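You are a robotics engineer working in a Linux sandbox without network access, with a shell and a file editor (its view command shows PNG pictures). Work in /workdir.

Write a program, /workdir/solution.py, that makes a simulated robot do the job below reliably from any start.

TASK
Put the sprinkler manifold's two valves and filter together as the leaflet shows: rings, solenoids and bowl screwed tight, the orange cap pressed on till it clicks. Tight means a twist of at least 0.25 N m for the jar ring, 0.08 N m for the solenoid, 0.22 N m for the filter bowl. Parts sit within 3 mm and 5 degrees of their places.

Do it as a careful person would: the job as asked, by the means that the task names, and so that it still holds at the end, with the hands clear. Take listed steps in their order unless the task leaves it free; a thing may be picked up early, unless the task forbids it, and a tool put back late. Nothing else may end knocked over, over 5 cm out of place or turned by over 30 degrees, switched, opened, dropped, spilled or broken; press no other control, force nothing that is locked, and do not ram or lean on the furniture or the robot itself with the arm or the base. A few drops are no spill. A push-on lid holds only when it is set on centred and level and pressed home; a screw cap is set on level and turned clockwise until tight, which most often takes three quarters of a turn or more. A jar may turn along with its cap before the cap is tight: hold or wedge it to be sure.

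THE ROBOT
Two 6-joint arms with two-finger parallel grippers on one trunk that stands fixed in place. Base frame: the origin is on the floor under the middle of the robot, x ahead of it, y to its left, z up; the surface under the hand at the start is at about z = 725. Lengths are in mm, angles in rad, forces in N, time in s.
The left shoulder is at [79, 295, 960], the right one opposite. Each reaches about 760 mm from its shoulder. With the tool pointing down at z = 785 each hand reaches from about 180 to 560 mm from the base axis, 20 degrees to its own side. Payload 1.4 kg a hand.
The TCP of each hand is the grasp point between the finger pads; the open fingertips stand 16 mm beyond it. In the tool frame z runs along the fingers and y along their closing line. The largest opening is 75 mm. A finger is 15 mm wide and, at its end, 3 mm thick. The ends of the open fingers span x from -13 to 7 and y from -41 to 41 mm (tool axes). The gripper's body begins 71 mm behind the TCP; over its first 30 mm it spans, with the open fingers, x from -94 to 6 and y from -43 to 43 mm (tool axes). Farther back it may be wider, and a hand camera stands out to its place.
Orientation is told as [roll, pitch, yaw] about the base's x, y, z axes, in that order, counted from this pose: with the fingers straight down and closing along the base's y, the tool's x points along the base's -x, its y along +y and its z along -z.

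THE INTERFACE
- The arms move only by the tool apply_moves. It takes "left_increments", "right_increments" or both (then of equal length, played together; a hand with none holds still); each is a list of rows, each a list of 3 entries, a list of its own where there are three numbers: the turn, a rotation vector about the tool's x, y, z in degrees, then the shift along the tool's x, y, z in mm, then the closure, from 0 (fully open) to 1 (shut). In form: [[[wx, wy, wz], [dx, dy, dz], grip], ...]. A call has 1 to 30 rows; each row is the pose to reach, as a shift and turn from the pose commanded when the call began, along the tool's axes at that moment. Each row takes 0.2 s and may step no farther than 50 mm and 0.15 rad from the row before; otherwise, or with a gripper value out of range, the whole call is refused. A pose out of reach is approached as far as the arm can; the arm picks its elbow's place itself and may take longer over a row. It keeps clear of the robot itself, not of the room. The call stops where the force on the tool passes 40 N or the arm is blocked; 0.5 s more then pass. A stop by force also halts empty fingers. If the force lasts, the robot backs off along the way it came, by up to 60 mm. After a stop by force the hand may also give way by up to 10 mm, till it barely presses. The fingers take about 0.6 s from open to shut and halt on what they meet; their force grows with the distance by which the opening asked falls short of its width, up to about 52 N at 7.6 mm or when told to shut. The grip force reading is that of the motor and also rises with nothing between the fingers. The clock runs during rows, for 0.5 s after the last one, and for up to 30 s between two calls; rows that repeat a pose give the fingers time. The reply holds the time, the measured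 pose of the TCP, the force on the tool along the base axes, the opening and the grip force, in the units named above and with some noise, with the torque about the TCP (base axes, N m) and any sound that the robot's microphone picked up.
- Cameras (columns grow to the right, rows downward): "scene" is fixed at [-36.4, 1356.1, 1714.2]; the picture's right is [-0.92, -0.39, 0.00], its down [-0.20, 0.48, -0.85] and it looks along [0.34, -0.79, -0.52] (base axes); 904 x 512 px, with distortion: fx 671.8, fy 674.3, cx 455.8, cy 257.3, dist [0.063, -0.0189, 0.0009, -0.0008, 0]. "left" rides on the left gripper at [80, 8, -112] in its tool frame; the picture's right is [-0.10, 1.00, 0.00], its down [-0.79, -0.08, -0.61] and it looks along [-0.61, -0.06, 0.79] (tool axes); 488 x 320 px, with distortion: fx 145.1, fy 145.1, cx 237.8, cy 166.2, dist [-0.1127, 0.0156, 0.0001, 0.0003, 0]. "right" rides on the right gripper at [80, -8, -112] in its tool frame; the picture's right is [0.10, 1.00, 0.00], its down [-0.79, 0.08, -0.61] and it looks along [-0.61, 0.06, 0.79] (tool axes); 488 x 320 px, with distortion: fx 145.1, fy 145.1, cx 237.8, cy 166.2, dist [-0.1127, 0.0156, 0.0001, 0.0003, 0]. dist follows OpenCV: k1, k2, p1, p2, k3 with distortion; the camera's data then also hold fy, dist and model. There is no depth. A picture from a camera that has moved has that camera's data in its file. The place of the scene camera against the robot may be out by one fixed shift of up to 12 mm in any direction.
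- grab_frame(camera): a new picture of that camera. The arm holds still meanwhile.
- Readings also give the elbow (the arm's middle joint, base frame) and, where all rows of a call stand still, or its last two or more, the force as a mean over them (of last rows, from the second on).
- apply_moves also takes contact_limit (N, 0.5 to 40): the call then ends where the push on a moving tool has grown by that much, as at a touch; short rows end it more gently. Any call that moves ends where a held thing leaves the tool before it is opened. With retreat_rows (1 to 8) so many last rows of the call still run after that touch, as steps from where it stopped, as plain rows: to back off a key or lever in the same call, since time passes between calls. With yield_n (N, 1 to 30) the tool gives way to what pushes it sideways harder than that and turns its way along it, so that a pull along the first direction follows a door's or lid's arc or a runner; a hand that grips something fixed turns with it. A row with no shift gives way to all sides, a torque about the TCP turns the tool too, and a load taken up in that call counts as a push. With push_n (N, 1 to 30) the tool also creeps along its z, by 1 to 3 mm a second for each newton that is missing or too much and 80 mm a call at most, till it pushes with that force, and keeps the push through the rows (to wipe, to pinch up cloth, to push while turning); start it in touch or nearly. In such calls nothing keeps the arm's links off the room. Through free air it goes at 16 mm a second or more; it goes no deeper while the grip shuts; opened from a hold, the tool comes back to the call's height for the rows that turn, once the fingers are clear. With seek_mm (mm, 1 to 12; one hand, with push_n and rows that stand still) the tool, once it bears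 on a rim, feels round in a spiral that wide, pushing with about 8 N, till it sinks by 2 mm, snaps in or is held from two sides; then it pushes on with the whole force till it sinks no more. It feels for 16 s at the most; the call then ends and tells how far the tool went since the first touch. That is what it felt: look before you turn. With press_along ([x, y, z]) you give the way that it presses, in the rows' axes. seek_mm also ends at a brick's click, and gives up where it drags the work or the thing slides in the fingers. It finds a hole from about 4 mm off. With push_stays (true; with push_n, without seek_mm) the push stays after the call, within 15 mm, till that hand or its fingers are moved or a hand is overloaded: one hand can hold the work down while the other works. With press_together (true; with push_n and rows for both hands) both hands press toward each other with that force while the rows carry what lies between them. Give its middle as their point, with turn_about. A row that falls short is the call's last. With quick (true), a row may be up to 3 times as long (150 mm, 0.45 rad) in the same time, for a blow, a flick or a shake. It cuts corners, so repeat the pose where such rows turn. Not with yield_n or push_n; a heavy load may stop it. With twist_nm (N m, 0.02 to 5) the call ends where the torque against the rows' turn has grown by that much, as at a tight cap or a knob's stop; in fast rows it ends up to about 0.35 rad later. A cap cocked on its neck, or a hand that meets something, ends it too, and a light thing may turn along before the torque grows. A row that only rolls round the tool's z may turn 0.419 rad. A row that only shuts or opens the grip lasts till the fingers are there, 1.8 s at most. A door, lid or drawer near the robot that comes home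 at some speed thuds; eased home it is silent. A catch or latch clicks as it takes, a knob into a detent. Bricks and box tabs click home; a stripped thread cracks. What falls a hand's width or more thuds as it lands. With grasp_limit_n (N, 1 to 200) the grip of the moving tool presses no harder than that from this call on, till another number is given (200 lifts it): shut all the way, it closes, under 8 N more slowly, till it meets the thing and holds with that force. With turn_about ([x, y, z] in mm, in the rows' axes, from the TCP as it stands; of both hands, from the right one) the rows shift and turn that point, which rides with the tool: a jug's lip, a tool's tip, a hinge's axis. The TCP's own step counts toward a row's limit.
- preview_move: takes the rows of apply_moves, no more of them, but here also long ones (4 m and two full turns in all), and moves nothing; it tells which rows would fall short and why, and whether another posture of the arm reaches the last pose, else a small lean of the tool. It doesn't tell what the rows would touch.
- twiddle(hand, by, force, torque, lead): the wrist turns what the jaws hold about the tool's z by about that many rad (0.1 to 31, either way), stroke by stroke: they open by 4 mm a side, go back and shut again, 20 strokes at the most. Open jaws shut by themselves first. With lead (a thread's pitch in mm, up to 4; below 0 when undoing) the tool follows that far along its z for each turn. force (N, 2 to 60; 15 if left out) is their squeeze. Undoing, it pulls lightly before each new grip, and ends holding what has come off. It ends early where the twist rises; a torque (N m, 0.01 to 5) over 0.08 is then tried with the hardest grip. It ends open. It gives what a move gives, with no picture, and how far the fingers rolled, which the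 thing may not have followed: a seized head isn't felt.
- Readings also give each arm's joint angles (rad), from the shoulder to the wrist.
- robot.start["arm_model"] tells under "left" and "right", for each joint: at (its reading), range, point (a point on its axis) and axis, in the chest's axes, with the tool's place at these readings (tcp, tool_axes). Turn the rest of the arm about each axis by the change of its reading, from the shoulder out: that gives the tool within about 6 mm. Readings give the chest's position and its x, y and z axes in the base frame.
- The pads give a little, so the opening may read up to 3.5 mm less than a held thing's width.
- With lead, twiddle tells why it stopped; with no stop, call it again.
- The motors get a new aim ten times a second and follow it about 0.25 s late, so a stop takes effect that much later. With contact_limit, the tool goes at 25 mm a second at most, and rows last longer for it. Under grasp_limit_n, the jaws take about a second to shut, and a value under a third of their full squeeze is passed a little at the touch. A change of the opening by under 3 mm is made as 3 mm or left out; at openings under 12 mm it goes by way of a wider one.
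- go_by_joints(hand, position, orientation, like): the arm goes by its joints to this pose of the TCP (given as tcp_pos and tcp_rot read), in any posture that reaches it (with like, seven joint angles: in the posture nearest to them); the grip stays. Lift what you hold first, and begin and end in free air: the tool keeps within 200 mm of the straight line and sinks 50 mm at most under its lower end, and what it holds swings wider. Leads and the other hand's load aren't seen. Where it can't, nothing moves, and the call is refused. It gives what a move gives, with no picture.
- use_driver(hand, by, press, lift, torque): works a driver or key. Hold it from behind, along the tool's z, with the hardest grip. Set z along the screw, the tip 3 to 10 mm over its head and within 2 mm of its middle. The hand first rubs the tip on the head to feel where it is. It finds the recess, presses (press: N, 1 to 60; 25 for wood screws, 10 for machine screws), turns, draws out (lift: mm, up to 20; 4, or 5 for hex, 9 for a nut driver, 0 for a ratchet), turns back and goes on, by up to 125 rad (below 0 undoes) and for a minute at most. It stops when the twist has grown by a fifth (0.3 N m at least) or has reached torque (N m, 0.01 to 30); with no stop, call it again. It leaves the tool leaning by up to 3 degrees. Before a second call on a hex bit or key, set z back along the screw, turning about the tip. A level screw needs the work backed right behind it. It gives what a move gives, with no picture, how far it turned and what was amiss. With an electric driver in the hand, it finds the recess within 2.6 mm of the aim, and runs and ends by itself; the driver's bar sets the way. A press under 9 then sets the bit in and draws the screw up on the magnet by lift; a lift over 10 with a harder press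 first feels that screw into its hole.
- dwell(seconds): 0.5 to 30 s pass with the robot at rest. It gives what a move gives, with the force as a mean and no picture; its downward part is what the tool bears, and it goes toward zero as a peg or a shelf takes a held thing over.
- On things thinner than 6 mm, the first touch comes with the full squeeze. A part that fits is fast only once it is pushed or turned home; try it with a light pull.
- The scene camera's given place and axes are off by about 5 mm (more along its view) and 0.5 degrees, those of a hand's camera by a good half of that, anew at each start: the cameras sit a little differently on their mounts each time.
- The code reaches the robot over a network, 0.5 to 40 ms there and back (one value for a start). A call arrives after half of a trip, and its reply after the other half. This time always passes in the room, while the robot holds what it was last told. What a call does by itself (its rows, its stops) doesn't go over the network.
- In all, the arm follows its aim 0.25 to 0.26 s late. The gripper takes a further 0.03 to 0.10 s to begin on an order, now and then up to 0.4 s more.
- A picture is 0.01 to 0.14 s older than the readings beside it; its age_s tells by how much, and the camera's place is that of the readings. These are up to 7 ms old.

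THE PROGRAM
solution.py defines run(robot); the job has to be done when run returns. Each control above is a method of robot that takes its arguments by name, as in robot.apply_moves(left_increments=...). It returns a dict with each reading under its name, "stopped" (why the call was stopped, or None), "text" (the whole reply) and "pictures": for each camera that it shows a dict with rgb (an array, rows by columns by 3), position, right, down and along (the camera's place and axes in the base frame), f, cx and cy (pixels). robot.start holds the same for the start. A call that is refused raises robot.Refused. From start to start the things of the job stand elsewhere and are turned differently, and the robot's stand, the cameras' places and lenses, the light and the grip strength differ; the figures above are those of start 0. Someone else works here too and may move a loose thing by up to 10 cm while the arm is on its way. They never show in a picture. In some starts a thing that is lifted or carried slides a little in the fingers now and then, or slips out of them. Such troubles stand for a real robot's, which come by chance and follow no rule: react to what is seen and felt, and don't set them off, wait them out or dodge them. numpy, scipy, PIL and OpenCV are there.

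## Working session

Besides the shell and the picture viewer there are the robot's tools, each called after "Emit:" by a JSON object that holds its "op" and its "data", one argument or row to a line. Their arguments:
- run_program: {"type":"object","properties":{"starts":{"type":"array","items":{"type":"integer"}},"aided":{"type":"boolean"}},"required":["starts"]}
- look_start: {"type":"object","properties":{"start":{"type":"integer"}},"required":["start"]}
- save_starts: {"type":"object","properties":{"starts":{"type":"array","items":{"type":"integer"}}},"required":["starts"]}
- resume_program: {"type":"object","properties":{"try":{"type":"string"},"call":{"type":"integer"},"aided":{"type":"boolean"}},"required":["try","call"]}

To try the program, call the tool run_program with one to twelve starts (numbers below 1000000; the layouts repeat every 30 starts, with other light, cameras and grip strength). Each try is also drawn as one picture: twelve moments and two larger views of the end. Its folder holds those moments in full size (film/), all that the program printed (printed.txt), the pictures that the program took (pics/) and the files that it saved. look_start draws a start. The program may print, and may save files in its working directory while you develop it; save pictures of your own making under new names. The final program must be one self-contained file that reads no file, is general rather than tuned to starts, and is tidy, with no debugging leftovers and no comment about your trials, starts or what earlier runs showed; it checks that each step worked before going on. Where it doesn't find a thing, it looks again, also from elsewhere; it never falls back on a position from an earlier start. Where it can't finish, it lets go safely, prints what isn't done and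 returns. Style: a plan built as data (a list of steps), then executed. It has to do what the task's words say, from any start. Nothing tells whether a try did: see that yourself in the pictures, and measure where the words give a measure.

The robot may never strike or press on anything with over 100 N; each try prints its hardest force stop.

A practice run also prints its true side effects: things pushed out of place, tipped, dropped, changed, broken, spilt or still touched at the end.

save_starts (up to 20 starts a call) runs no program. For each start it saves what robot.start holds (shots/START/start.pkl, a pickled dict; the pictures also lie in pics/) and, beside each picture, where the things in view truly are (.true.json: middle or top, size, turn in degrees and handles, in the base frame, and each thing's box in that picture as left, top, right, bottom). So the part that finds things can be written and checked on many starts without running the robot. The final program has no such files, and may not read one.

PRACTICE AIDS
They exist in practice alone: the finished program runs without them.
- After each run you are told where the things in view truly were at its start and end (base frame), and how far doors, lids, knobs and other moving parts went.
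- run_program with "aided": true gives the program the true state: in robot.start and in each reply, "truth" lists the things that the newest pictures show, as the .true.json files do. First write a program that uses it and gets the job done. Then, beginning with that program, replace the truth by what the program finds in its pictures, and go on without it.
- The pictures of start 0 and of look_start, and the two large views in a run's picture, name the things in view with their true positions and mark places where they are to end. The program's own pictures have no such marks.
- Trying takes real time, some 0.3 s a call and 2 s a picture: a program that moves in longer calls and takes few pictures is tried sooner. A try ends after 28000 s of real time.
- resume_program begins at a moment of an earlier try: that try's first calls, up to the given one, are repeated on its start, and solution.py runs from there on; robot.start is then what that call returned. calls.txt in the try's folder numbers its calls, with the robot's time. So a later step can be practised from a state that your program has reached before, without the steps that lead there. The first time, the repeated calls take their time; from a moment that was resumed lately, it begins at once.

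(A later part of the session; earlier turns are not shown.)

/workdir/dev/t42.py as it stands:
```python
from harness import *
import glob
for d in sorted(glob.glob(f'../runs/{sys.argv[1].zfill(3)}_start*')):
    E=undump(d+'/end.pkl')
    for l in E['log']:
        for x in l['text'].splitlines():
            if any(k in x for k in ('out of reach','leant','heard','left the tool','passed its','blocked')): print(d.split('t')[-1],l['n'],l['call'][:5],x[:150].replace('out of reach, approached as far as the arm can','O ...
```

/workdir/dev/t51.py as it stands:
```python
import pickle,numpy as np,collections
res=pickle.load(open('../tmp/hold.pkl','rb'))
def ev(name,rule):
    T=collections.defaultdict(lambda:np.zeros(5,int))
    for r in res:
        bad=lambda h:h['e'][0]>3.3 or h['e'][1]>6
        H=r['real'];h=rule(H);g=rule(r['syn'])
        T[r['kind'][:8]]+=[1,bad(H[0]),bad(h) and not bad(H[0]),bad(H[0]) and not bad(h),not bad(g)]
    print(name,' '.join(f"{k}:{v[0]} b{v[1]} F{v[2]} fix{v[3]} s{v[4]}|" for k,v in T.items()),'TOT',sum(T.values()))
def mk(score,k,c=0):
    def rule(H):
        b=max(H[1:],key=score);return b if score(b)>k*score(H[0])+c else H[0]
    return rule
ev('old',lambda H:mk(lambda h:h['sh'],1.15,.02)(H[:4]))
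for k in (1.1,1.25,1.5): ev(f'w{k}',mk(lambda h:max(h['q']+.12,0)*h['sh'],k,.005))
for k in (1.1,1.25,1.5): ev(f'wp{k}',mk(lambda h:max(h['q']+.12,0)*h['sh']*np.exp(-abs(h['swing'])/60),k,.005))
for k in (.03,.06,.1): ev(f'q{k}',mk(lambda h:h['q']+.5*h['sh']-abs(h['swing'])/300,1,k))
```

```bash
cd /workdir; cat src/g_finding.py src/c_model.py
```

```text
# ---------------------------------------------------------------- finding parts

TONES = np.array([[1 / 3, .707, .408], [1 / 3, 0, -.816], [1 / 3, -.707, .408]], np.float32)
TINT = np.float32([-.1, .16, -.02])         # what the wood's glow does to the tones of a flank
SEARCHED = ((-340, 235), (-385, 370))       # in the board's frame


def tones(colours):
    """Brightness and two axes of hue; light and shade change only the first."""
    return np.log(np.maximum(colours, 0).astype(np.float32) + 12) @ TONES


def bell(offsets, sigma):
    return np.exp((offsets / np.float32(sigma)) ** 2 @ np.float32([-.5] * 3))


def blurred(image, width):
    return cv2.GaussianBlur(image, None, width)


class Evidence:
    """What a picture shows beyond the bare bench."""

    def __init__(self, view, bench, sought):
        self.view, self.seen = view, tones(view.image)
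        self.rays = view.rays(view.pixels(2))
        depth, colours, owners = (self.image(a) for a in cast(
            placed(bench.board, TABLE) + bench.fixture(*sought), view.eye, self.rays))
        self.depth, self.weight = np.minimum(depth, 1e4), np.isfinite(colours[..., 0]).astype(np.float32)
        seen, bare = cv2.resize(self.seen, None, None, .5, .5, cv2.INTER_AREA), tones(np.nan_to_num(colours))
        # The table's and the board's own tones follow the picture, with its blotches and soft shadows.
        close = (depth < 500) & (self.weight > 0)
        for owner in (0, 1):
            area = (owners == owner)[..., None].astype(np.float32)
            if (close & (owners == owner)).any():
                bare += area * np.median((seen - bare)[close & (owners == owner)], 0)
            for width, sigma in ((10, (.35, .04, .035)), (5, (.2, .035, .03)), (2.5, (.1, .03, .025))):
                alike = area * bell(seen - bare, sigma)[..., None]
                bare += area * blurred(alike * (seen - bare), width) / (blurred(alike, width)[..., None] + .03)
        bare, built = blurred(self.enlarged(bare), .7), cv2.dilate(np.float32(owners > 1), np.ones((3, 3)))
        steep = np.hypot(*np.gradient(bare, axis=(0, 1))) * 1.2
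        sigma = steep + np.float32([.07, .03, .025]) + self.enlarged(built)[..., None] * np.float32([.25, .04, .03])
        offsets = self.seen - bare
        self.bare = (bell(offsets, sigma) + .02 * bell(offsets + np.float32(.2 * X), sigma * np.float32([3, 1.5, 1.5]))) / sigma.prod(-1)
        even = np.exp(-(cv2.dilate(norm(steep), np.ones((5, 5))) / .05) ** 2)
        self.mirrored = .3 * even * bell(offsets + np.float32(.3 * X), (.17, .07, .05))
        self.weight *= 1 - .5 * built
        self.cover(view.hands + bench.scenery(*sought)[1:] + placed(bench.board, SURROUNDINGS))

    def image(self, values):
        return values.reshape(*self.view.size // 2, *values.shape[1:]).swapaxes(0, 1).astype(np.float32)

    def enlarged(self, image):
        return cv2.resize(image.astype(np.float32), tuple(self.view.size))

    def cover(self, bodies):
        """Known things hide what is behind them, and their own pixels tell nothing more."""
        depth = cv2.erode(self.image(cast(bodies, self.view.eye, self.rays)[0]), np.ones((3, 3)))
        self.weight[depth < self.depth + 10] = 0
        self.depth = np.minimum(self.depth, depth)

    def maps(self, colours):
        """How much each pixel speaks for each colour, from -1 to 1; the last map is for their absence."""
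        maps = []
        for colour in colours:
            mirror = np.isnan(colour[0])
            tone = tones(np.array(STEEL if mirror else colour) * .85)
            vivid = norm(tone[1:])
            hue = turn(X, np.arctan2(tone[2], tone[1])).astype(np.float32)
            offsets, sigma = self.seen - tone * np.float32([1, .88, .88]), (.3, .05 + .22 * vivid, .04 + .05 * vivid)
            odds = (500 * bell(offsets @ hue, sigma) + 250 * bell((offsets - TINT) @ hue, sigma) + 3) / (self.bare + 8)
            maps.append(np.log(odds + mirror * (12 + 2000 * self.mirrored) / (self.bare + 8) ** .6))
        best = np.maximum(np.max(maps, 0), 0)
        maps = np.tanh(np.float32(maps + [-best]) / 3) - np.float32([.12 * np.minimum(best - m, best) for m in maps] + [0 * best])
        return maps * self.enlarged(self.weight)


class Sprites:
    """Evenly spread points of a shape's visible surface, for each angle between its axis and the
    line of sight. Every third point lies just outside the outline."""
    STEP = 10 * DEG

    def __init__(self, shape):
        self.colours = np.array(list({str(colour): colour for colour in shape.colours}.values()))
        size, rows = shape.radius + 7, []
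        plane = (np.arange(6000)[:, None] * [.754878, .56984] % 1 * 2 - 1) * size
        for camera in turn(Y, np.arange(19) * self.STEP):
            eye, rays = 250 * camera[:, 2], unit(np.insert(plane, 2, -250, 1) @ camera.T)
            depth, colours, _ = shape.cast(eye + shape.middle, rays)
            hit = np.isfinite(depth)
            halo = abs(KDTree(plane[hit]).query(plane)[0] - 5) < 2
            some = np.c_[np.flatnonzero(hit)[:128].reshape(-1, 2), np.flatnonzero(halo)[:64]].ravel()
            paints = norm(np.nan_to_num(colours[some, None]) - np.nan_to_num(self.colours)).argmin(1)
            rows.append((eye + rays[some] * np.where(hit, depth, 250)[some, None],
                         np.where(hit[some], paints, len(self.colours)), hit.mean() * 4 * size ** 2))
        self.points, paints, self.areas = (np.array(column) for column in zip(*rows))
        # A polished flank mirrors the floor when it stands and the lamps when it lies.
        self.paints = np.array([np.where(np.isnan(np.r_[self.colours[:, 0], 0])[paints], 0, paints), paints])

    @staticmethod
    @cache
    def of(kind):
        return Sprites(kind.shape)


@dataclass
class Find:
    pose: np.ndarray
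    area: float             # of it that the pictures show
    quality: float          # the mean evidence of the colours there
    share: float            # of the outline that meets an edge
    ease: float             # how readily a part would stay in that pose

    @property
    def worth(self):
        return self.area * (self.quality + .12) * self.share ** 2 * self.ease

    @property
    def likely(self):
        return self.quality > .07 and self.share > .14 or self.ease > 1 and self.quality > -.1 and self.share > .35


class Finder:
    """Looks for one kind of part in some pictures."""

    def __init__(self, bench, kind, pictures, sought=()):
        self.bench, self.kind, self.sprites, self.others = bench, kind, Sprites.of(kind), bench.all_but(*sought)
        self.levels = [lowered(kind, turned_over(kind, frame()))] + resting_poses(kind)
        self.maps = [(picture, picture.maps(self.sprites.colours)) for picture in pictures]

    def middle(self, pose):
        return carry(pose, self.kind.shape.middle)

    def nearest(self, point):
        """The pictures that show a point best, with their maps."""
        def distance(picture):
            pixel, far = picture.view.project(point), norm(point - picture.view.eye)
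            free = picture.view.shows(pixel) and picture.view.sample(pixel / 2, picture.depth) > far - 30
            return far + 1e3 * (not free)
        return sorted(self.maps, key=lambda pair: distance(pair[0]))[:5]

    def weigh(self, maps, poses, count):
        """The evidence for each pose, and the area that it comes from."""
        middles, axes = poses[:, :3] @ np.r_[self.kind.shape.middle, 1], poses[:, :3, 2]
        upright, total, area = (abs(axes[:, 2]) > .8).astype(int), 0, 0
        for picture, stack in maps:
            view = picture.view
            sight = unit(view.eye - middles)
            k = np.round(angle_between(sight, axes) / Sprites.STEP).astype(int)
            aside = unit(np.cross(axes, sight))
            points = middles[:, None] + self.sprites.points[k, :count] @ np.stack([np.cross(aside, axes), aside, axes], 1)
            pixels = view.project(points)
            halved = pixels / 2 - .25
            shown = view.shows(pixels) & (view.sample(halved, picture.depth) > norm(points - view.eye) - 6)
            pixels[..., 1] += self.sprites.paints[upright, k, :count] * stack.shape[1]
            size = 1.5 * self.sprites.areas[k] * (200 / norm(view.eye - middles)) ** 2
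            total = total + size * (shown * view.sample(pixels, stack.reshape(-1, stack.shape[2]))).mean(1)
            area = area + size / 1.5 * (shown * view.sample(halved, picture.weight)).mean(1)
        return total, area

    def spots(self, count):
        """The places on the floor above which the pictures agree most on the part's colours."""
        cell = np.clip(self.kind.radius / 2, 2.5, 6)
        xs, ys = (np.arange(*span, cell) for span in SEARCHED)
        floor = self.bench.on_floor(carry(self.bench.board, np.stack(grid(xs, ys, [0]), 1)))
        top = self.bench.on_top(floor)
        floor = np.where(top[:, 2:] > floor[:, 2:] + 15, top, floor)
        points = floor + np.linspace(3, max(self.kind.length - 1, 11), 4)[:, None, None] * Z
        total, weight = np.zeros(points.shape[:2]), np.full(points.shape[:2], .3)
        for picture, stack in self.maps:
            view = picture.view
            far = norm(points - view.eye)
            near = far < 480
            pixels = view.project(points[near])
            counts = view.shows(pixels) * (view.sample(pixels / 2, picture.depth) > far[near] - 6) * (200 / far[near]) ** 2
            total[near] += counts * view.sample(pixels, stack[:-1].max(0))
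            weight[near] += counts
        worth = (np.maximum(total / weight, 0) ** 2).sum(0).reshape(len(xs), -1)
        worth = (blurred(worth, .6 * self.kind.radius / cell) - .7 * blurred(worth, 2 * self.kind.radius / cell)).ravel()
        for _ in range(count):
            spot = floor[worth.argmax()]
            worth[norm((floor - spot)[:, :2]) < .8 * self.kind.shape.radius] = -np.inf
            yield spot

    def refine(self, maps, pose, doubt):
        middle = self.middle(pose)
        x, _ = search(lambda xs: self.weigh(maps, twist(xs, middle) @ pose, 75)[0], np.zeros(6), doubt, 6, 96,
                      self.bench.random)
        return twist(x, middle) @ pose

    def ease(self, pose):
        """1 on the level floor, less if it leans on something or on nothing, 0 inside something."""
        points = carry(pose, part_balls(self.kind)[:, :3])
        floors = self.bench.on_floor(points)[:, 2]
        tilt, height = angle_between(pose[:3, 2], Z), pose[2, 3] - floors[0]
        if np.ptp(floors) < 1 and any(abs(angle_between(rest[:3, 2], Z) - tilt) < 2 * DEG and abs(rest[2, 3] - height) < 1
                                      for rest in self.levels):
            return 1
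        room = gaps(self.others, points, 1)
        leans = np.ptp(floors) > 1 or (room[points[:, 2] > floors + 4.5] < 2.5).any()
        return 0 if room.min() < -4 else .85 if leans else .55

    def judge(self, pose, doubt=None):
        """Lay a pose on the pictures' edges and weigh it. A pose that comes with its doubt is an expected one."""
        maps, ease = self.nearest(self.middle(pose)), self.ease(pose) if doubt is None else 1.1
        if doubt is None:
            doubt = spread((1e-4, 1e-4, 3 * DEG), (1.5, 1.5, .2)) if ease == 1 else spread(3 * DEG, 1.5)
        motion, _, share = fit_bodies([picture.view for picture, _ in maps], [(self.kind.shape, pose)], self.others,
                                      self.middle(pose), doubt, (3, 2) if len(maps) > 2 else (5, 3))
        pose = motion @ pose
        (score,), (area,) = self.weigh(maps, pose[None], 192)
        if self.kind.reversible and pose[2, 2] < 0:
            pose = turned_over(self.kind, pose)
        return Find(pose, area, score / (area + .2 * self.sprites.areas.mean()), share, ease)

    def judge_best(self, maps, poses):
        scores, areas = self.weigh(maps, np.array(poses), 192)
        scores *= [self.ease(pose) > 0 for pose in poses]
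        return [self.judge(pose) for pose, score, area in zip(poses, scores, areas)
                if score > max(.7 * scores.max(), .06 * area)]

    def rests(self, spot):
        """The ways to rest near a spot, with their scores."""
        kind, steps = self.kind, np.linspace(-.8, .8, 9) * self.kind.shape.radius
        rests = self.levels[:2] + [frame(turn(Z, heading)) @ pose for pose in self.levels[2:] for heading in ROLLS[::3]]
        places = self.bench.on_floor(spot + np.stack(grid(steps, steps, [0]), 1))
        raised = self.bench.on_top(places)
        places = np.vstack([places, raised[raised[:, 2] > places[:, 2] + 1]])
        poses = moved(np.array(rests)[:, None], places).reshape(-1, 4, 4)
        return poses, self.weigh(self.nearest(spot + kind.shape.middle), poses, 30)[0]

    def best_of(self, poses, scores):
        """The finds that can be made of some rough poses, lying level or leaning on something."""
        kind, maps, guesses = self.kind, self.nearest(self.middle(poses[scores.argmax()])), []
        slide = spread(0, (1 - Z) * kind.shape.radius / 6)
        for _ in range(4):
            pose = poses[scores.argmax()]
            cosines = poses[:, :3, 2] @ pose[:3, 2]
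            scores = np.where((abs(cosines) if kind.reversible else cosines) > .77, -np.inf, scores)
            pose = self.refine(maps, pose, spread((0, 0, 12 * DEG), 0) + slide)
            guesses += [pose, self.refine(maps, pose, spread(12 * DEG, (2.5, 2.5, 4)) + slide)]
        return self.judge_best(maps, guesses)

    def around(self, pose):
        """The finds at and near a pose."""
        maps = self.nearest(self.middle(pose))
        strays = [self.refine(maps, pose, spread(turns * DEG, shifts)) for turns, shifts in ((5, 2), (12, 4), (25, 6))]
        return [self.judge(pose)] + self.judge_best(maps, strays) + self.best_of(*self.rests(self.middle(pose)))

    def anywhere(self, count):
        """The finds at the likeliest places."""
        places, finds = [], []
        for poses, scores in sorted(map(self.rests, self.spots(24)), key=lambda pair: -pair[1].max()):
            place = self.middle(poses[scores.argmax()])
            if len(places) < count and scores.max() > 0 and all(norm(place - p) > 1.5 * self.kind.radius for p in places):
                places.append(place)
                finds += self.best_of(poses, scores)
        return finds


def take_stock(bench, views, kinds, refuted=()):
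    """List the parts that are missing and that the pictures show, but not at places where they were sought in vain."""
    pictures = [Evidence(view, bench, ()) for view in views]
    for kind in kinds:
        finds = Finder(bench, kind, pictures).anywhere(bench.missing(kind) + 3) if bench.missing(kind) else []
        for find in sorted(finds, key=lambda find: -find.worth):
            part = Part(kind, find.pose)
            taken = [p.middle for p in (*bench.parts, *refuted) if p.kind is kind]
            if find.likely and bench.missing(kind) and all(norm(part.middle - p) > 1.5 * kind.radius for p in taken):
                bench.parts.append(part)
                found(bench, part, find, views, "stock")  #dbg
                for picture in pictures:
                    picture.cover([part.body])


def search_bench(bench, refuted=()):
    """Survey the bench and list all loose parts anew."""
    views = bench.survey()
    bench.parts, bench.surveyed = [part for part in bench.parts if part.port], True
    take_stock(bench, views, KINDS, refuted)
# ---------------------------------------------------------------- the bench and the parts

WOOD, CLOTH, PLATE, CLEAT = (185, 150, 100), (105, 125, 102), (62, 66, 76), (160, 112, 68)
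HOUSING, PIPE, LABEL, PEG = (42, 46, 42), (205, 203, 198), (175, 170, 160), (150, 112, 70)
RED, WHITE, GREY, GREEN = (165, 52, 42), (200, 200, 195), (105, 108, 112), (42, 100, 55)
BLACK, YELLOW, MESH, ORANGE = (36, 36, 36), (200, 165, 25), (120, 106, 76), (205, 95, 25)
BLUE, STEEL, HOLE, RUST = (40, 75, 145), (165, 165, 162), (14, 14, 14), (125, 52, 8)
SHADE, MIRROR = (50, 52, 55), (np.nan,) * 3

# The board's frame has its origin in the middle of its top; the manifold's frame is the same
# when it stands midway between its cleats.
BOARD_TOP, BOARD_HALF, BOARD_THICK = 737, (140, 325), 12
PORTS = {"middle valve": (40, 0), "right valve": (40, -86), "filter": (40, 86)}
PEGS = [(-92, 128, 4.7, 6.2), (-92, 80, 4.7, 6.2), (-92, -87.8, 4.1, 13.5),
        (-92, -149.8, 4.1, 13.5), (-8, -286.2, 9.1, 9)]
GASKET_STAND = (-8, -212, 8)


def board_bodies():
    (x, y), here = BOARD_HALF, frame()
    bodies = [(Box((-x, x), (-y, y), (-BOARD_THICK, 0), WOOD, (40, 90, 1)), here),
              (Box((-23.8, -13), (-30, 30), (0, 5.8), CLEAT, (4, 14, 2)), here)]
    bodies += [(Box((15.3, 75.3), (123 * s, 133.8 * s), (0, 5.8), CLEAT, (14, 4, 2)), here)
               for s in (1, -1)]
    bodies += [(Lathe([(r, 0, PEG), (r, h), (0, h)], 12, 2), shift(x, y)) for x, y, r, h in PEGS]
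    socket = Lathe([(8.3, 0, PEG), (8.3, 8.3), (4.1, 8.3, (50, 35, 20)), (4.1, 0), (0, 0)], 16, 2)
    stand = Lathe([(22.5, 0, PEG), (22.5, 8), (19.8, 8), (19.8, 12, CLEAT), (0, 12)], 24, 1)
    return bodies + [(socket, shift(-92, 22)), (socket, shift(-92, -26)),
                     (stand, shift(*GASKET_STAND[:2]))]


VALVE = Lathe([(24.8, 5, HOUSING), (24.8, 50), (21.4, 50), (21.4, 43), (15.4, 43, HOLE), (15.4, 30),
               (8.8, 30), (8.8, 34.8, (130, 130, 128)), (4.6, 34.8, HOLE), (0, 34.8)])
FILTER_HEAD = Lathe([(20.1, 5, HOUSING), (20.1, 33), (24.4, 33), (24.4, 37), (20.1, 37), (20.1, 50),
                     (13.1, 50, HOLE), (13.1, 20), (0, 20)])
MOUTHS = {name: (FILTER_HEAD if name == "filter" else VALVE, shift(*place)) for name, place in PORTS.items()}


def manifold_bodies():
    outlet = Lathe([(0, 0, HOUSING), (14, 0), (14, 11), (12.5, 11), (12.5, 75)], 24)
    pipe = [(0, -109, PIPE), (16, -109)]
    for start in (-64.4, 21.6):
        pipe += [(16, start), (12.6, start), (12.6, start + 42.8), (16, start + 42.8)]
    pipe = Lathe(pipe + [(16, 107.7), (0, 107.7)], 20, 8)
    bodies = [(Box((-12, 102), (-122, 122), (0, 5), PLATE, (25, 50, 1)), frame()),
              (pipe, frame(turn(X, -90 * DEG), (86.3, 0, 21)))]
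    for name, (x, y) in PORTS.items():
        bodies += [MOUTHS[name],
                   (outlet, frame(turn(Y, 90 * DEG), (-9.7, y, 21))),
                   (Box((-6.6, 2.2), (y - 35.2, y - 16.6), (5, 5.2), LABEL, (4, 6, 1)), frame())]
    return bodies


BOARD, MANIFOLD = board_bodies(), manifold_bodies()
TABLE = [(Box((-350, 330), (-600, 600), (-60, -BOARD_THICK), CLOTH), frame())]
# Room that is left to the leaflet behind the board and to the tray and the cloths beside it.
SURROUNDINGS = [(Box((0, 30), (-245, 260), (0, 320)), frame(turn(Y, 15 * DEG), (148, 0, -12))),
                (Box((-200, 200), (345, 650), (-12, 35)), frame()),
                (Box((-200, 300), (-650, -385), (-12, 20)), frame()),
                (Box((-136, 108), (-590, -372), (-12, 50)), frame())]


@dataclass(eq=False)
class Kind:
    """A kind of part. Its frame has the origin at its foot and z along its axis."""
    name: str
    count: int
    shape: Lathe
    bands: tuple                # where it may be held: (radius, from z, to z)
    squeeze: float              # N
    reversible: bool = False    # both ends are alike
    soft: bool = False

    @property
    def length(self):
        return 2 * self.shape.middle[2]

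    @property
    def radius(self):
        return self.shape.corners[:, 0].max()


DIAPHRAGM = Kind("diaphragm", 2, Lathe([
    (0, 0, WHITE), (9, 0), (9, 8, RED), (20.9, 8), (20.9, 11), (9.6, 11, WHITE), (9.6, 19.3),
    (4.55, 19.3), (4.55, 26), (0, 26)]), ((9.6, 11, 19.3),), 15)
SPRING = Kind("spring", 2, Lathe([
    (5.3, 0, STEEL), (6.8, 0), (6.8, 18), (5.3, 18), (5.3, 0)], 24), ((6.8, 0, 18),), 12, True)
BONNET = Kind("bonnet", 2, Lathe([
    (0, 20, SHADE), (13, 20), (13, 0, GREY), (20.9, 0), (20.9, 6), (16.3, 6), (16.3, 28.3),
    (12.4, 28.3), (12.4, 46), (8.2, 46, SHADE), (8.2, 37, HOLE), (0, 37)]),
    ((16.3, 6, 28.3), (12.4, 28.3, 46)), 30)
RING = Kind("jar ring", 2, Lathe([
    (25.3, 0, GREEN), (29.4, 0), (29.4, 17.5), (16.9, 17.5), (16.9, 15, (20, 45, 25)), (25.3, 15),
    (25.3, 0)]), ((29.4, 0, 17.5),), 28)
PLUNGER = Kind("plunger", 2, Lathe([
    (0, 0, STEEL), (3, 0), (4, 1, MIRROR), (4, 29, STEEL), (3, 30), (0, 30)], 16),
    ((4, 1, 29),), 45, True)
SOLENOID = Kind("solenoid", 2, Lathe([
    (0, 6, HOLE), (4.4, 6), (4.4, 0, BLACK), (7.4, 0), (7.4, 8.5), (12.55, 8.5),
    (12.55, 20.4, YELLOW), (12.55, 37, BLACK), (12.55, 46), (0, 46)], 32), ((12.55, 8.5, 46),), 25)
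GASKET = Kind("gasket", 1, Lathe([
    (20.5, 0, BLUE), (25.1, 0), (25.1, 3.8), (20.5, 3.8), (20.5, 0)]), (), 15, True, True)
SCREEN = Kind("filter screen", 1, Lathe([
    (9.9, 0, YELLOW), (12.65, 0), (12.65, 7), (12.3, 7, MESH), (12.3, 63, YELLOW), (12.65, 63),
    (12.65, 70), (9.9, 70, SHADE), (9.9, 0)], 32, 8), ((12.65, 0, 70),), 30, True)
BOWL = Kind("filter bowl", 1, Lathe([
    (0, 70, HOLE), (16, 70), (16, 15), (21, 15), (21, 0, BLACK), (24.1, 0), (24.1, 17.8), (18.9, 17.8),
    (18.9, 78), (15, 80), (7.5, 80), (7.5, 91), (0, 91)], 40, 8), ((18.9, 17.8, 78),), 40)
CAP = Kind("orange cap", 1, Lathe([
    (0, 12, RUST), (7.8, 12), (7.8, 0, ORANGE), (11.8, 0), (11.8, 15), (0, 15)], 32),
    ((11.8, 0, 15),), 35)
KINDS = [RING, DIAPHRAGM, CAP, GASKET, BONNET, BOWL, SOLENOID, SCREEN, SPRING, PLUNGER]     # the plainest first


@dataclass(eq=False)
class Part:
    kind: Kind
    pose: np.ndarray
    port: str = None            # where it is fitted
    tight: bool = False
    views: list = field(default_factory=list)   # pictures of it where it lies now

    @property
    def body(self):
        return self.kind.shape, self.pose

    @property
    def middle(self):
        return carry(self.pose, self.kind.shape.middle)

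    @property
    def axis(self):
        return self.pose[:3, 2]
```

```bash
cd /workdir; cat src/d_vision.py; cat dev/job.py dev/build.py dev/ed.py
```

```text
# ---------------------------------------------------------------- pictures and edges

class View:
    """A picture with its lens and the pose of its camera."""

    def __init__(self, picture):
        self.image = picture["rgb"].astype(np.float32)
        self.size = np.array(self.image.shape[1::-1])
        self.focal = np.array([picture["f"], picture.get("fy", picture["f"])])
        self.centre = np.array([picture["cx"], picture["cy"]])
        self.distortion = np.array(picture.get("dist", np.zeros(5)), float)
        u, _, v = np.linalg.svd(np.array([picture[k] for k in ("right", "down", "along")]).T)
        self.pose = frame(u @ v, picture["position"])
        self.hands = []         # the bodies of the robot that may be in the way

    @property
    def eye(self):
        return self.pose[:3, 3]

    def project(self, points):
        local = (points - self.eye) @ self.pose[:3, :3]
        x, y = (local[..., i] / np.maximum(local[..., 2], 1e-3) for i in (0, 1))
        (k1, k2, p1, p2, k3), (fx, fy), (cx, cy) = self.distortion, self.focal, self.centre
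        rr = x * x + y * y
        gain = 1 + rr * (k1 + rr * (k2 + rr * k3)) + 2 * (p2 * x + p1 * y)
        pixels = np.stack([(x * gain + rr * p2) * fx + cx, (y * gain + rr * p1) * fy + cy], -1)
        pixels[(abs(x) * fx > .75 * self.size[0]) | (abs(y) * fy > .75 * self.size[1])] = -999
        return pixels

    def rays(self, pixels):
        x = ((pixels - self.centre) / self.focal).reshape(-1, 1, 2)
        x = cv2.undistortPointsIter(x, EYE, self.distortion, None, None, (1, 20, 0))[:, 0]
        return unit(np.c_[x, np.ones(len(x))]) @ self.pose[:3, :3].T

    def shows(self, pixels, border=2):
        inside = (pixels > border) & (pixels < self.size - 1 - border)
        return inside[..., 0] & inside[..., 1]

    def sample(self, pixels, image=None):
        image = self.image if image is None else image
        count = pixels.size // 2
        rows = np.resize(pixels.astype(np.float32), (-(-count // 1024), 1024, 2))
        values = cv2.remap(image, rows, None, cv2.INTER_LINEAR, borderMode=cv2.BORDER_REPLICATE)
        return values.reshape((-1,) + image.shape[2:])[:count].reshape(pixels.shape[:-1] + image.shape[2:])

    def pixels(self, step):
        return np.stack(grid(*(np.arange(step / 2 - .5, n, step) for n in self.size)), 1)

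    def balance(self, bodies):
        """Take out the colour cast: the board, the first of the bodies, is to look like wood."""
        pixels = self.pixels(8)
        colours = self.sample(pixels)[cast(bodies + self.hands, self.eye, self.rays(pixels))[2] == 0]
        colours = colours[colours[:, 0] > 1.2 * colours[:, 2]]
        if len(colours) > 20:
            self.image = self.image * (WOOD / np.median(colours, 0)).astype(np.float32)


class Edges:
    """Points of a model's outline, each with the places across it where the picture has an edge."""
    STEP = .5

    def __init__(self, view, points, directions, lengths, reach, colours):
        """colours are those expected on the two sides, NaN where they aren't known."""
        self.view, self.points = view, points
        self.pixels, tangents, scale = self.project(view, points, directions)
        self.normals = tangents[:, ::-1] * [1, -1]
        self.weights = np.minimum(lengths * scale, 6) / 3
        half = int(reach / self.STEP)
        steps = np.arange(-half - 4, half + 5)[:, None] * self.STEP
        line = self.pixels[:, None] + steps * self.normals[:, None]
        aside = (np.clip(self.weights, .3, 1.5)[:, None] * tangents)[:, None]
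        seen = (view.sample(line) + view.sample(line + aside) + view.sample(line - aside)) / 3
        change, expected = seen[:, 6:-2] - seen[:, 2:-6], colours[1] - colours[0]
        known = ~np.isnan(expected[:, :1])
        size = norm(change)
        agreeing = np.where(known, (change * unit(np.nan_to_num(expected))[:, None]).sum(2), size)
        strength = np.maximum(agreeing, 0) ** 2 / (size + 1e-6)
        ratio = np.log((np.stack([seen[:, :-8], seen[:, 8:]]) + 12) / (colours[:, :, None] + 12))
        light = ratio.mean(-1, keepdims=True)
        unlike = np.nan_to_num((light[..., 0] / .55) ** 2 + (norm(ratio - light) / .25) ** 2).sum(0)
        a, b, c = strength[:, :-2], strength[:, 1:-1], strength[:, 2:]
        faint = 6 + .15 * np.where(known, norm(expected)[:, None], 40)
        quality = np.where((b >= a) & (b > c), b * b / (b * b + faint ** 2) / (1 + unlike[:, 1:-1] / 2), 0)
        best = np.argsort(-quality, axis=1)[:, :4]
        fine = np.clip((a - c) / 2 / np.minimum(a - 2 * b + c, -1e-6), -.5, .5)
        self.offsets = (best + 1 - half + np.take_along_axis(fine, best, 1)) * self.STEP
        self.quality = np.take_along_axis(quality, best, 1)

    @staticmethod
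    def project(view, points, directions):
        pixels = view.project(points)
        step = (view.project(points + .1 * directions) - pixels) * 10
        return pixels, unit(step), norm(step)

    def slopes(self, centre):
        """How far each point moves across its edge as the model twists about the centre."""
        push = np.stack([((self.view.project(self.points + .1 * axis) - self.pixels) * self.normals).sum(1)
                         for axis in EYE], 1) * 10
        return np.c_[np.cross(self.points - centre, push), push]


def find_edges(view, bodies, others, reach, above=-np.inf):
    """Look for the visible outline of the bodies, up to reach pixels from where it should be."""
    pieces = []
    for i, (shape, pose) in enumerate(bodies):
        points, directions, lengths = shape.outline(carry(inverse(pose), view.eye))
        pieces.append((carry(pose, points), directions @ pose[:3, :3].T, lengths, np.full(len(points), i)))
    points, directions, lengths, owners = (np.concatenate(p) for p in zip(*pieces))
    pixels, tangents, scale = Edges.project(view, points, directions)
    everything, distance = bodies + others + view.hands, norm(points - view.eye)
    keep = np.flatnonzero(view.shows(pixels, 4) & (lengths * scale > .25) & (points[:, 2] > above))
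    keep = keep[cast(everything, view.eye, unit(points[keep] - view.eye))[0] > distance[keep] - 1.5]
    if len(keep) < 3:
        return None
    across = .8 * tangents[keep, ::-1] * [1, -1]
    depth, colours, seen = cast(everything, view.eye, view.rays(np.r_[pixels[keep] - across, pixels[keep] + across]))
    depth, colours, seen = depth.reshape(2, -1), colours.reshape(2, -1, 3), seen.reshape(2, -1)
    hidden = ((seen >= len(bodies)) & (depth < distance[keep] - 3)).any(0)
    useful = (seen == owners[keep]).any(0) & ~hidden & ~(norm(colours[1] - colours[0]) < 12)
    if useful.sum() < 3:
        return None
    keep = keep[useful]
    edges = Edges(view, points[keep], directions[keep], lengths[keep], reach, colours[:, useful])
    edges.owners = owners[keep]
    return edges


def fit_edges(edge_sets, slopes, prior, covariance, reach):
    """The motion that best lays the outlines on their edges, the pictures' information about it
    and the share of the outline that found an edge."""
    offsets, quality, weights = (np.concatenate([getattr(e, name) for e in edge_sets])
                                 for name in ("offsets", "quality", "weights"))
    stiffness, x = np.linalg.inv(covariance), np.zeros(len(prior))
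    for width in np.repeat(np.geomspace(reach / 2, .7, 5), 3):
        miss = offsets - (slopes @ x)[:, None]
        belief = quality * np.exp(-.5 * (miss / width) ** 2)
        belief *= weights[:, None] * np.sqrt(quality) / (belief.sum(1, keepdims=True) + .08)
        information = slopes.T @ (slopes * belief.sum(1)[:, None]) / width ** 2
        pull = slopes.T @ (belief * miss).sum(1) / width ** 2 + stiffness @ (prior - x)
        x = x + np.linalg.solve(information + stiffness, pull)
    return x, information, belief.sum() / weights.sum()


def fit_bodies(views, bodies, others, centre, covariance, reaches=(5, 3), **options):
    """The motion about the centre that lays the bodies on their edges in the views."""
    motion, information, share = frame(), np.zeros((6, 6)), 0.
    for reach in reaches:
        found = [find_edges(view, placed(motion, bodies), others, reach, **options) for view in views]
        found = [edges for edges in found if edges]
        if not found:
            break
        middle = carry(motion, centre)
        x, information, share = fit_edges(found, np.vstack([e.slopes(middle) for e in found]),
                                          untwist(inverse(motion), middle), covariance, reach)
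        motion = twist(x, middle) @ motion
    return motion, information, share
from harness import *
import re
def sounds(arm): return [l for l in arm.reply['text'].splitlines() if not l.startswith(('left','right','chest','time_s','taken'))]
def hooks(R):
    R.step=0;R.g=R.__dict__.get('g');os.makedirs('cases',exist_ok=True)
    def truth(b,part):
        if R.g is None:
            for l in R.log:
                for t in l.get('truth') or []:
                    if t['name']=='gasket' and 'centre' in t and R.g is None: R.g=t['centre']
        if R.g is None or not R.truth: return None
        W=b.board@S.inverse(S.shift(R.g[0]+8,R.g[1]+212,737))
        T=[dict(t,at=S.carry(W,t['centre']),W=W) for t in R.truth if KIND.get(t['name']) is part.kind and 'centre' in t]
        return min(T,key=lambda t:S.norm(t['at']-part.middle)) if T else None
    def found(b,part,find,views,what,others=(),step=None):
        p=S.Part(part.kind,find.pose) if find else part;t=truth(b,p);m=S.carry(S.inverse(b.board),p.middle)
        s=f"{what} {p.kind.name} ({m[0]:.0f},{m[1]:.0f},{m[2]:.1f}) t{np.degrees(S.angle_between(p.axis,S.Z)):.0f}"
        if find: s+=f" q{find.quality:.2f} sh{find.share:.2f} e{find.ease}"
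        if what=='reach': s+=f" rival{max([o.worth for o in others if o.likely],default=0)/max(find.worth,1e-3):.1f} d{S.norm(p.middle-part.middle):.1f}"
        if t: e=p.middle-t['at'];s+=f" TRUE t{t['tilt']} err({e[0]:.1f},{e[1]:.1f},{e[2]:.1f})"
        R.note(s)
        if what in('examine','reach','screw'): dump(dict(b=b,part=part,views=views,truth=t,step=R.step,n=R.n,g=R.g,best=p.pose),f'cases/{R.n:04d}_{what}.pkl')
    def state(b,arm,step,what):
        M=S.inverse(step.pose(b,0))@arm.pose@arm.hold
        R.note(what,np.r_[M[:3,3],np.degrees(M[:2,2])],'lag',arm.aim[:3,3]-arm.pose[:3,3],*sounds(arm))
    def mark(b,part,views):
        t=truth(b,part)
        if t: R.note('held err',part.middle-t['at'],'tilt',round(np.degrees(S.angle_between(part.axis,S.Z))),t['tilt'])
        dump(dict(b=b,part=part,views=views,truth=t,step=R.step,n=R.n,g=R.g,best=part.pose),f'cases/{R.n:04d}_hold.pkl')
    def troubled(b,step,e):
        R.note('TROUBLE',step.kind.name,repr(e),'<'.join(f.name for f in traceback.extract_tb(e.__traceback__)[:0:-1]))
    S.found,S.state,S.mark,S.sounds,S.troubled=found,state,mark,sounds,troubled
    inner=getattr(S,'inner',S.carry_out);S.inner=inner
    def carry_out(b,step):
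        R.b=b;R.step=S.PLAN.index(step);R.note('BEGIN',R.step,step.kind.name,step.port,'t',round(R.log[-1].get('time_s',0)) if R.log else 0);dump(dict(b=b,step=R.step,n=R.n,g=R.g),f'cases/{R.n:04d}_begin.pkl');inner(b,step)
    S.carry_out=carry_out
def whole(robot):
    R=begin(robot);hooks(R)
    try: S.run(R)
    except Exception: R.note('CRASH',traceback.format_exc())
    finally: R.views=[];end(R,R.__dict__.get('b'))
def resume(robot,f,last=16,plan=None):
    R=begin(robot);c=undump(f,R);R.n=c['n'];R.g=c['g'];hooks(R);b=c['b']
    try:
        for step in plan or S.PLAN[c['step']:last]: S.carry_out(b,step)
    except Exception: R.note('CRASH',traceback.format_exc())
    finally: R.views=[];end(R,b)
"""python build.py  -> writes solution.py (final, debug lines stripped) ; load() -> module with debug lines"""
import glob,sys,types,re
def source(debug):
    parts=[open(f).read() for f in sorted(glob.glob('/workdir/src/[a-z]_*.py'))]
    s='\n\n'.join(parts)
    return s if debug else ''.join(l for l in s.splitlines(True) if not l.rstrip().endswith('#dbg'))
def load():
    m=types.ModuleType('sol');sys.modules['sol']=m
    m.note=lambda *a:None;m.seen_by=lambda *a:None;m.mark=lambda *a:None;m.state=lambda *a:None;m.sounds=lambda *a:None;m.found=lambda *a:None;m.troubled=lambda *a:None
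    for f in sorted(glob.glob('/workdir/src/[a-z]_*.py')): exec(compile(open(f).read(),f,'exec'),m.__dict__)
    return m
if __name__=='__main__': open('/workdir/solution.py','w').write(source(False))
def sub(f,a,b,n=1):
    f='/workdir/'+f if not f.startswith('/') else f
    s=open(f).read();assert s.count(a)>=1,(f,a);open(f,'w').write(s.replace(a,b) if n==0 else s.replace(a,b,n))
def cut(f,a,b,new=''):
    p=f'/workdir/src/{f}.py';s=open(p).read();i=s.index(a);j=s.index(b,i) if b else len(s);open(p,'w').write(s[:i]+new+s[j:])
```

```bash
cd /workdir/dev; cat t54.py; echo ------; cat t55.py; echo ------; cat t49.py; echo -----; cat cases.py; echo; python t42.py 021 | head -20
```

```text
from t49 import *
from scipy.ndimage import gaussian_filter
rng=np.random.default_rng(0)
def evidence(v,b,p):
    e=S.Evidence(v,b,(p,))
    # unknown backdrop: picture's own statistics
    hd=cv2.erode(e.image(S.cast(v.hands,v.eye,e.rays)[0]),np.ones((3,3)))
    unk=(e.weight==0)&(hd>1e3)
    U=e.enlarged(unk)>.5
    if U.sum()>100:
        cell=np.array([.1,.02,.02]);k=np.clip(((e.seen-[2.4,-1.3,-1])/cell).astype(int),0,[39,129,99])
        H=np.zeros((40,130,100));np.add.at(H,tuple(k[U].T),1);H=gaussian_filter(H,1.5)/U.sum()/cell.prod()*15.7
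        e.bare=np.where(U,H[k[...,0],k[...,1],k[...,2]]+5,e.bare).astype(np.float32);e.mirrored=e.mirrored*~U
        e.weight=np.where(unk,.7,e.weight).astype(np.float32)
    return e
def hyps(c,taken,F):
    b,p,arm,views=c['b'],c['part'],c['arm'],c['views'];tool=arm.pose;pad=S.carry(tool,8*S.Z);R=tool[:3,:3];out=[]
    G=tool@taken
    def tot(P):
        out=[]
        for v in views:
            e=S.find_edges(v,[(p.kind.shape,P)],b.all_but(p),2)
            out.append((0,0) if e is None else (((e.quality*np.exp(-.5*(e.offsets/.7)**2)).max(1)*e.weights).sum(),e.weights.sum()))
        return np.array(out)
    def fit(P,d,reaches):
        m,_,sh=S.fit_bodies(views,[(p.kind.shape,P)],b.all_but(p),pad,S.spread(np.array([.5,d[0],.5])*S.DEG,(d[1],.6,d[1]),R),reaches);P=m@P
        (sc,),(ar,)=F.weigh(F.maps,P[None],192);x=S.untwist(P@S.inverse(G),pad)
        return dict(found=tot(P),sh=sh,q=sc/(ar+.2*F.sprites.areas.mean()),sc=sc,ar=ar,e=err(c,P),swing=x[:3]@R[:,1]/S.DEG,slide=S.norm(x[3:]))
    out.append(fit(G,(.5,.5),(4,3)))
    for a in np.arange(6)*np.pi/3: out.append(fit(S.moved(G,R@[4*np.cos(a),0,4*np.sin(a)]),(1.5,2),(5,3)))
    return out
res=[]
for c in holds(R21):
    b,p=c['b'],c['part'];F=S.Finder(b,p.kind,[evidence(v,b,p) for v in c['views']],(p,))
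    a=rng.uniform(0,6.28);syn=S.twist(np.r_[0,rng.normal(0,2.5)*S.DEG,0,5*np.cos(a),0,5*np.sin(a)],8*S.Z)@c['taken']
    res.append(dict(run=c['run'],n=c['n'],kind=p.kind.name,nv=len(c['views']),real=hyps(c,c['taken'],F),syn=hyps(c,syn,F)))
pickle.dump(res,open('../tmp/hold2.pkl','wb'));print(len(res),time.process_time())
------
exec(open('t51.py').read().split("ev('old'")[0].replace('hold.pkl','hold2.pkl'))
for k in (1.1,1.2,1.3): ev(f'sh{k}',mk(lambda h:h['sh'],k,.01))
for k in (.04,.08,.12): ev(f'q{k}',mk(lambda h:h['sh']+.3*h['q'],1,k))
for k in (2,4,6): ev(f'tot{k}',mk(lambda h:h['found'][:,0].sum()-.3*h['found'][:,1].sum(),1,k))
for k in (2,4,6): ev(f'totq{k}',mk(lambda h:h['found'][:,0].sum()-.3*h['found'][:,1].sum()+h['sc']/100,1,k))
------
"""hold benchmark: cases with the hold as gripped"""
from cases import *
import pickle
from scipy.spatial.transform import Rotation
def holds(runs):
    for a in runs:
        reach={c['n']:c for c in each([a],'reach')}
        for c in each([a],'hold'):
            b,p=c['b'],c['part'];arm=[x for x in b.arms if x.part is p][0]
            r=reach[max(n for n in reach if n<c['n'])];ra=r['b'].arms[b.arms.index(arm)]
            l=[l for l in log(a) if l['n']>r['n'] and 'grasp_limit_n' in l['args']][0];ra.reply=l
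            tool=ra.tool_at(S.joint_angles(ra.reading,ra.shoulder))
            pose=r['part'].pose.copy();pose[:3,3]=(pose[:3,3]+r['best'][:3,3])/2 if pose[:3,2]@r['best'][:3,2]>.9 else pose[:3,3]
            for P in [pose]+[S.turned_over(p.kind,pose)]*p.kind.reversible:
                h=S.held_at(p.kind,tool,P,S.inverse(P)@tool)
                h[1,3]=arm.hold[1,3] if p.kind.soft else 0
                if h[:3,2]@arm.hold[:3,2]>0: c['taken']=h
            c['arm']=arm
            if c['t'] and 'taken' in c: yield c
def err(c,pose): return S.norm(S.centre(c['part'].kind,pose)-c['t']['at']+.7*S.Z) if 0 else S.norm(centre(c['part'].kind,pose)-c['t']['at']+.7*S.Z),abs(tilt(pose)-c['t']['tilt'])
if __name__=='__main__':
    for c in holds(R21):
        e=err(c,c['arm'].pose@c['taken']);f=err(c,c['best'])
        if max(e[0],f[0])>3.2 or max(e[1],f[1])>6: print(c['run'],c['n'],c['part'].kind.name[:7],'gripped %.0f %.0f'%e,'est %.0f %.0f'%f,end=' | ')
-----
from harness import *
import glob
def rundir(a): return f'../runs/{a.split("_")[0].zfill(3)}_start{a.split("_")[1]}/'
_logs={}
def log(a):
    if a not in _logs: _logs[a]=undump(rundir(a)+'end.pkl')['log']
    return _logs[a]
def world(a,c):
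    """true base frame -> bench frame, using the diaphragms in their ports where there are any"""
    b,n,g=c['b'],c['n'],c['g'];W=b.board@S.inverse(S.shift(g[0]+8,g[1]+212,737))
    for l in reversed([l for l in log(a) if l['n']<=n and l.get('truth')][-6:]):
        D=sorted([t['centre'] for t in l['truth'] if t['name']=='diaphragm' and abs(t['centre'][2]-786)<1.5 and t['tilt']<3],key=lambda p:-p[1])
        if len(D)==2 and c['step']>=2:
            D=np.array(D);h=np.arctan2(-(D[0,0]-D[1,0]),D[0,1]-D[1,1])*(abs(D[0,0]-D[1,0])>1.5)
            return b.manifold@S.inverse(S.frame(S.turn(S.Z,h),np.r_[D.mean(0)[:2],737])@S.shift(-40,43,0))
    return W
def truths(a,c,kind):
    W=world(a,c);T=[l for l in log(a) if l['n']<=c['n'] and l.get('truth')][-1]['truth']
    out=[]
    for t in T:
        if KIND.get(t['name']) is kind and 'centre' in t:
            out.append(dict(t,at=S.carry(W,t['centre'])))
    return out
def each(runs,what):
    for a in runs:
        for f in sorted(glob.glob(rundir(a)+f'cases/*_{what}.pkl')):
            c=undump(f);p=c['part'];T=truths(a,c,p.kind);c['run']=a
            mid=S.carry(c['best'],p.kind.shape.middle+S.Z*4*(p.kind is S.SOLENOID))
            c['t']=min(T,key=lambda t:S.norm(t['at']-mid)) if T else None
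            yield c
def centre(kind,pose): return S.carry(pose,kind.shape.middle+S.Z*4*(kind is S.SOLENOID))
def tilt(pose): return np.degrees(S.angle_between(pose[:3,2],S.Z))
R21=[f'21_{s}' for s in (0,2,3,4,7,8,11,20)]

11 680 apply right hand OOR: row 5 (row 5: the arm would meet the robot's body; short by 3.0 mm and 0.087 rad) [ 291. -152.  786.]
4 215 apply right hand OOR: row 6 (row 6: the arm would meet the other arm; short by 8.0 mm and 0.052 rad) [ 333. -152.  868.]
4 218 apply right hand OOR: row 2 (row 2: the arm would meet the other arm; short by 11.0 mm and 0.07 rad) [ 318. -148.  873.]
4 219 apply heard: thud [ 317. -149.  873.]
4 220 apply right hand OOR: row 2 (row 2: the arm would meet the other arm; short by 6.0 mm and 0.0 rad) [ 316. -149.  876.]
4 220 apply the right forearm leant on something, up to 5 N [ 316. -149.  876.]
4 222 apply right hand OOR: row 6 (row 6: the arm would meet the other arm; short by 8.0 mm and 0.0 rad) [ 317. -149.  912.]
4 222 apply the right forearm leant on something, up to 7 N [ 317. -149.  912.]
4 267 apply right hand OOR: row 2 (row 2: the arm would meet the robot's body; short by 3.0 mm and 0.017 rad) [325. -90. 766.]
4 279 apply right hand OOR: row 2 (row 2: the arm would meet the robot's body; short by 4.0 mm and 0.035 rad) [326. -89. 766.]
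4 281 apply right hand OOR: row 2 (row 2: the arm would meet the robot's body; short by 8.0 mm and 0.0 rad) [326. -89. 764.]
4 282 apply right hand OOR: row 1 (row 1: the arm would meet the robot's body; short by 3.0 mm and 0.017 rad) [326. -88. 764.]
4 283 apply right hand OOR: row 6 (row 6: the arm would meet the robot's body; short by 4.0 mm and 0.0 rad) [327. -87. 766.]
4 295 apply right hand OOR: row 3 (row 3: the arm would meet the robot's body; short by 12.0 mm and 0.0 rad) [321. -86. 776.]
4 297 apply right hand OOR: row 2 (row 2: the arm would meet the robot's body; short by 9.0 mm and 0.0 rad) [320. -86. 776.]
7 817 apply stopped in row 10 (right hand): the held thing left the tool; the commanded pose is now the measured one [ 518. -177.  768.]
7 1023 apply stopped in row 5 (left hand): the force on the tool passed its limit at 42 N (the readings are from after the stop); the commanded pose is now the mea [576. 120. 870.]
8 734 apply right hand OOR: row 20 (row 20: the arm would meet the robot's body; short by 10.0 mm and 0.087 rad) [284. -50. 826.]
8 736 apply right hand OOR: row 2 (row 2: the arm would meet the robot's body; short by 6.0 mm and 0.035 rad) [284. -50. 826.]
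8 738 apply heard: thud [281. -69. 903.]
```

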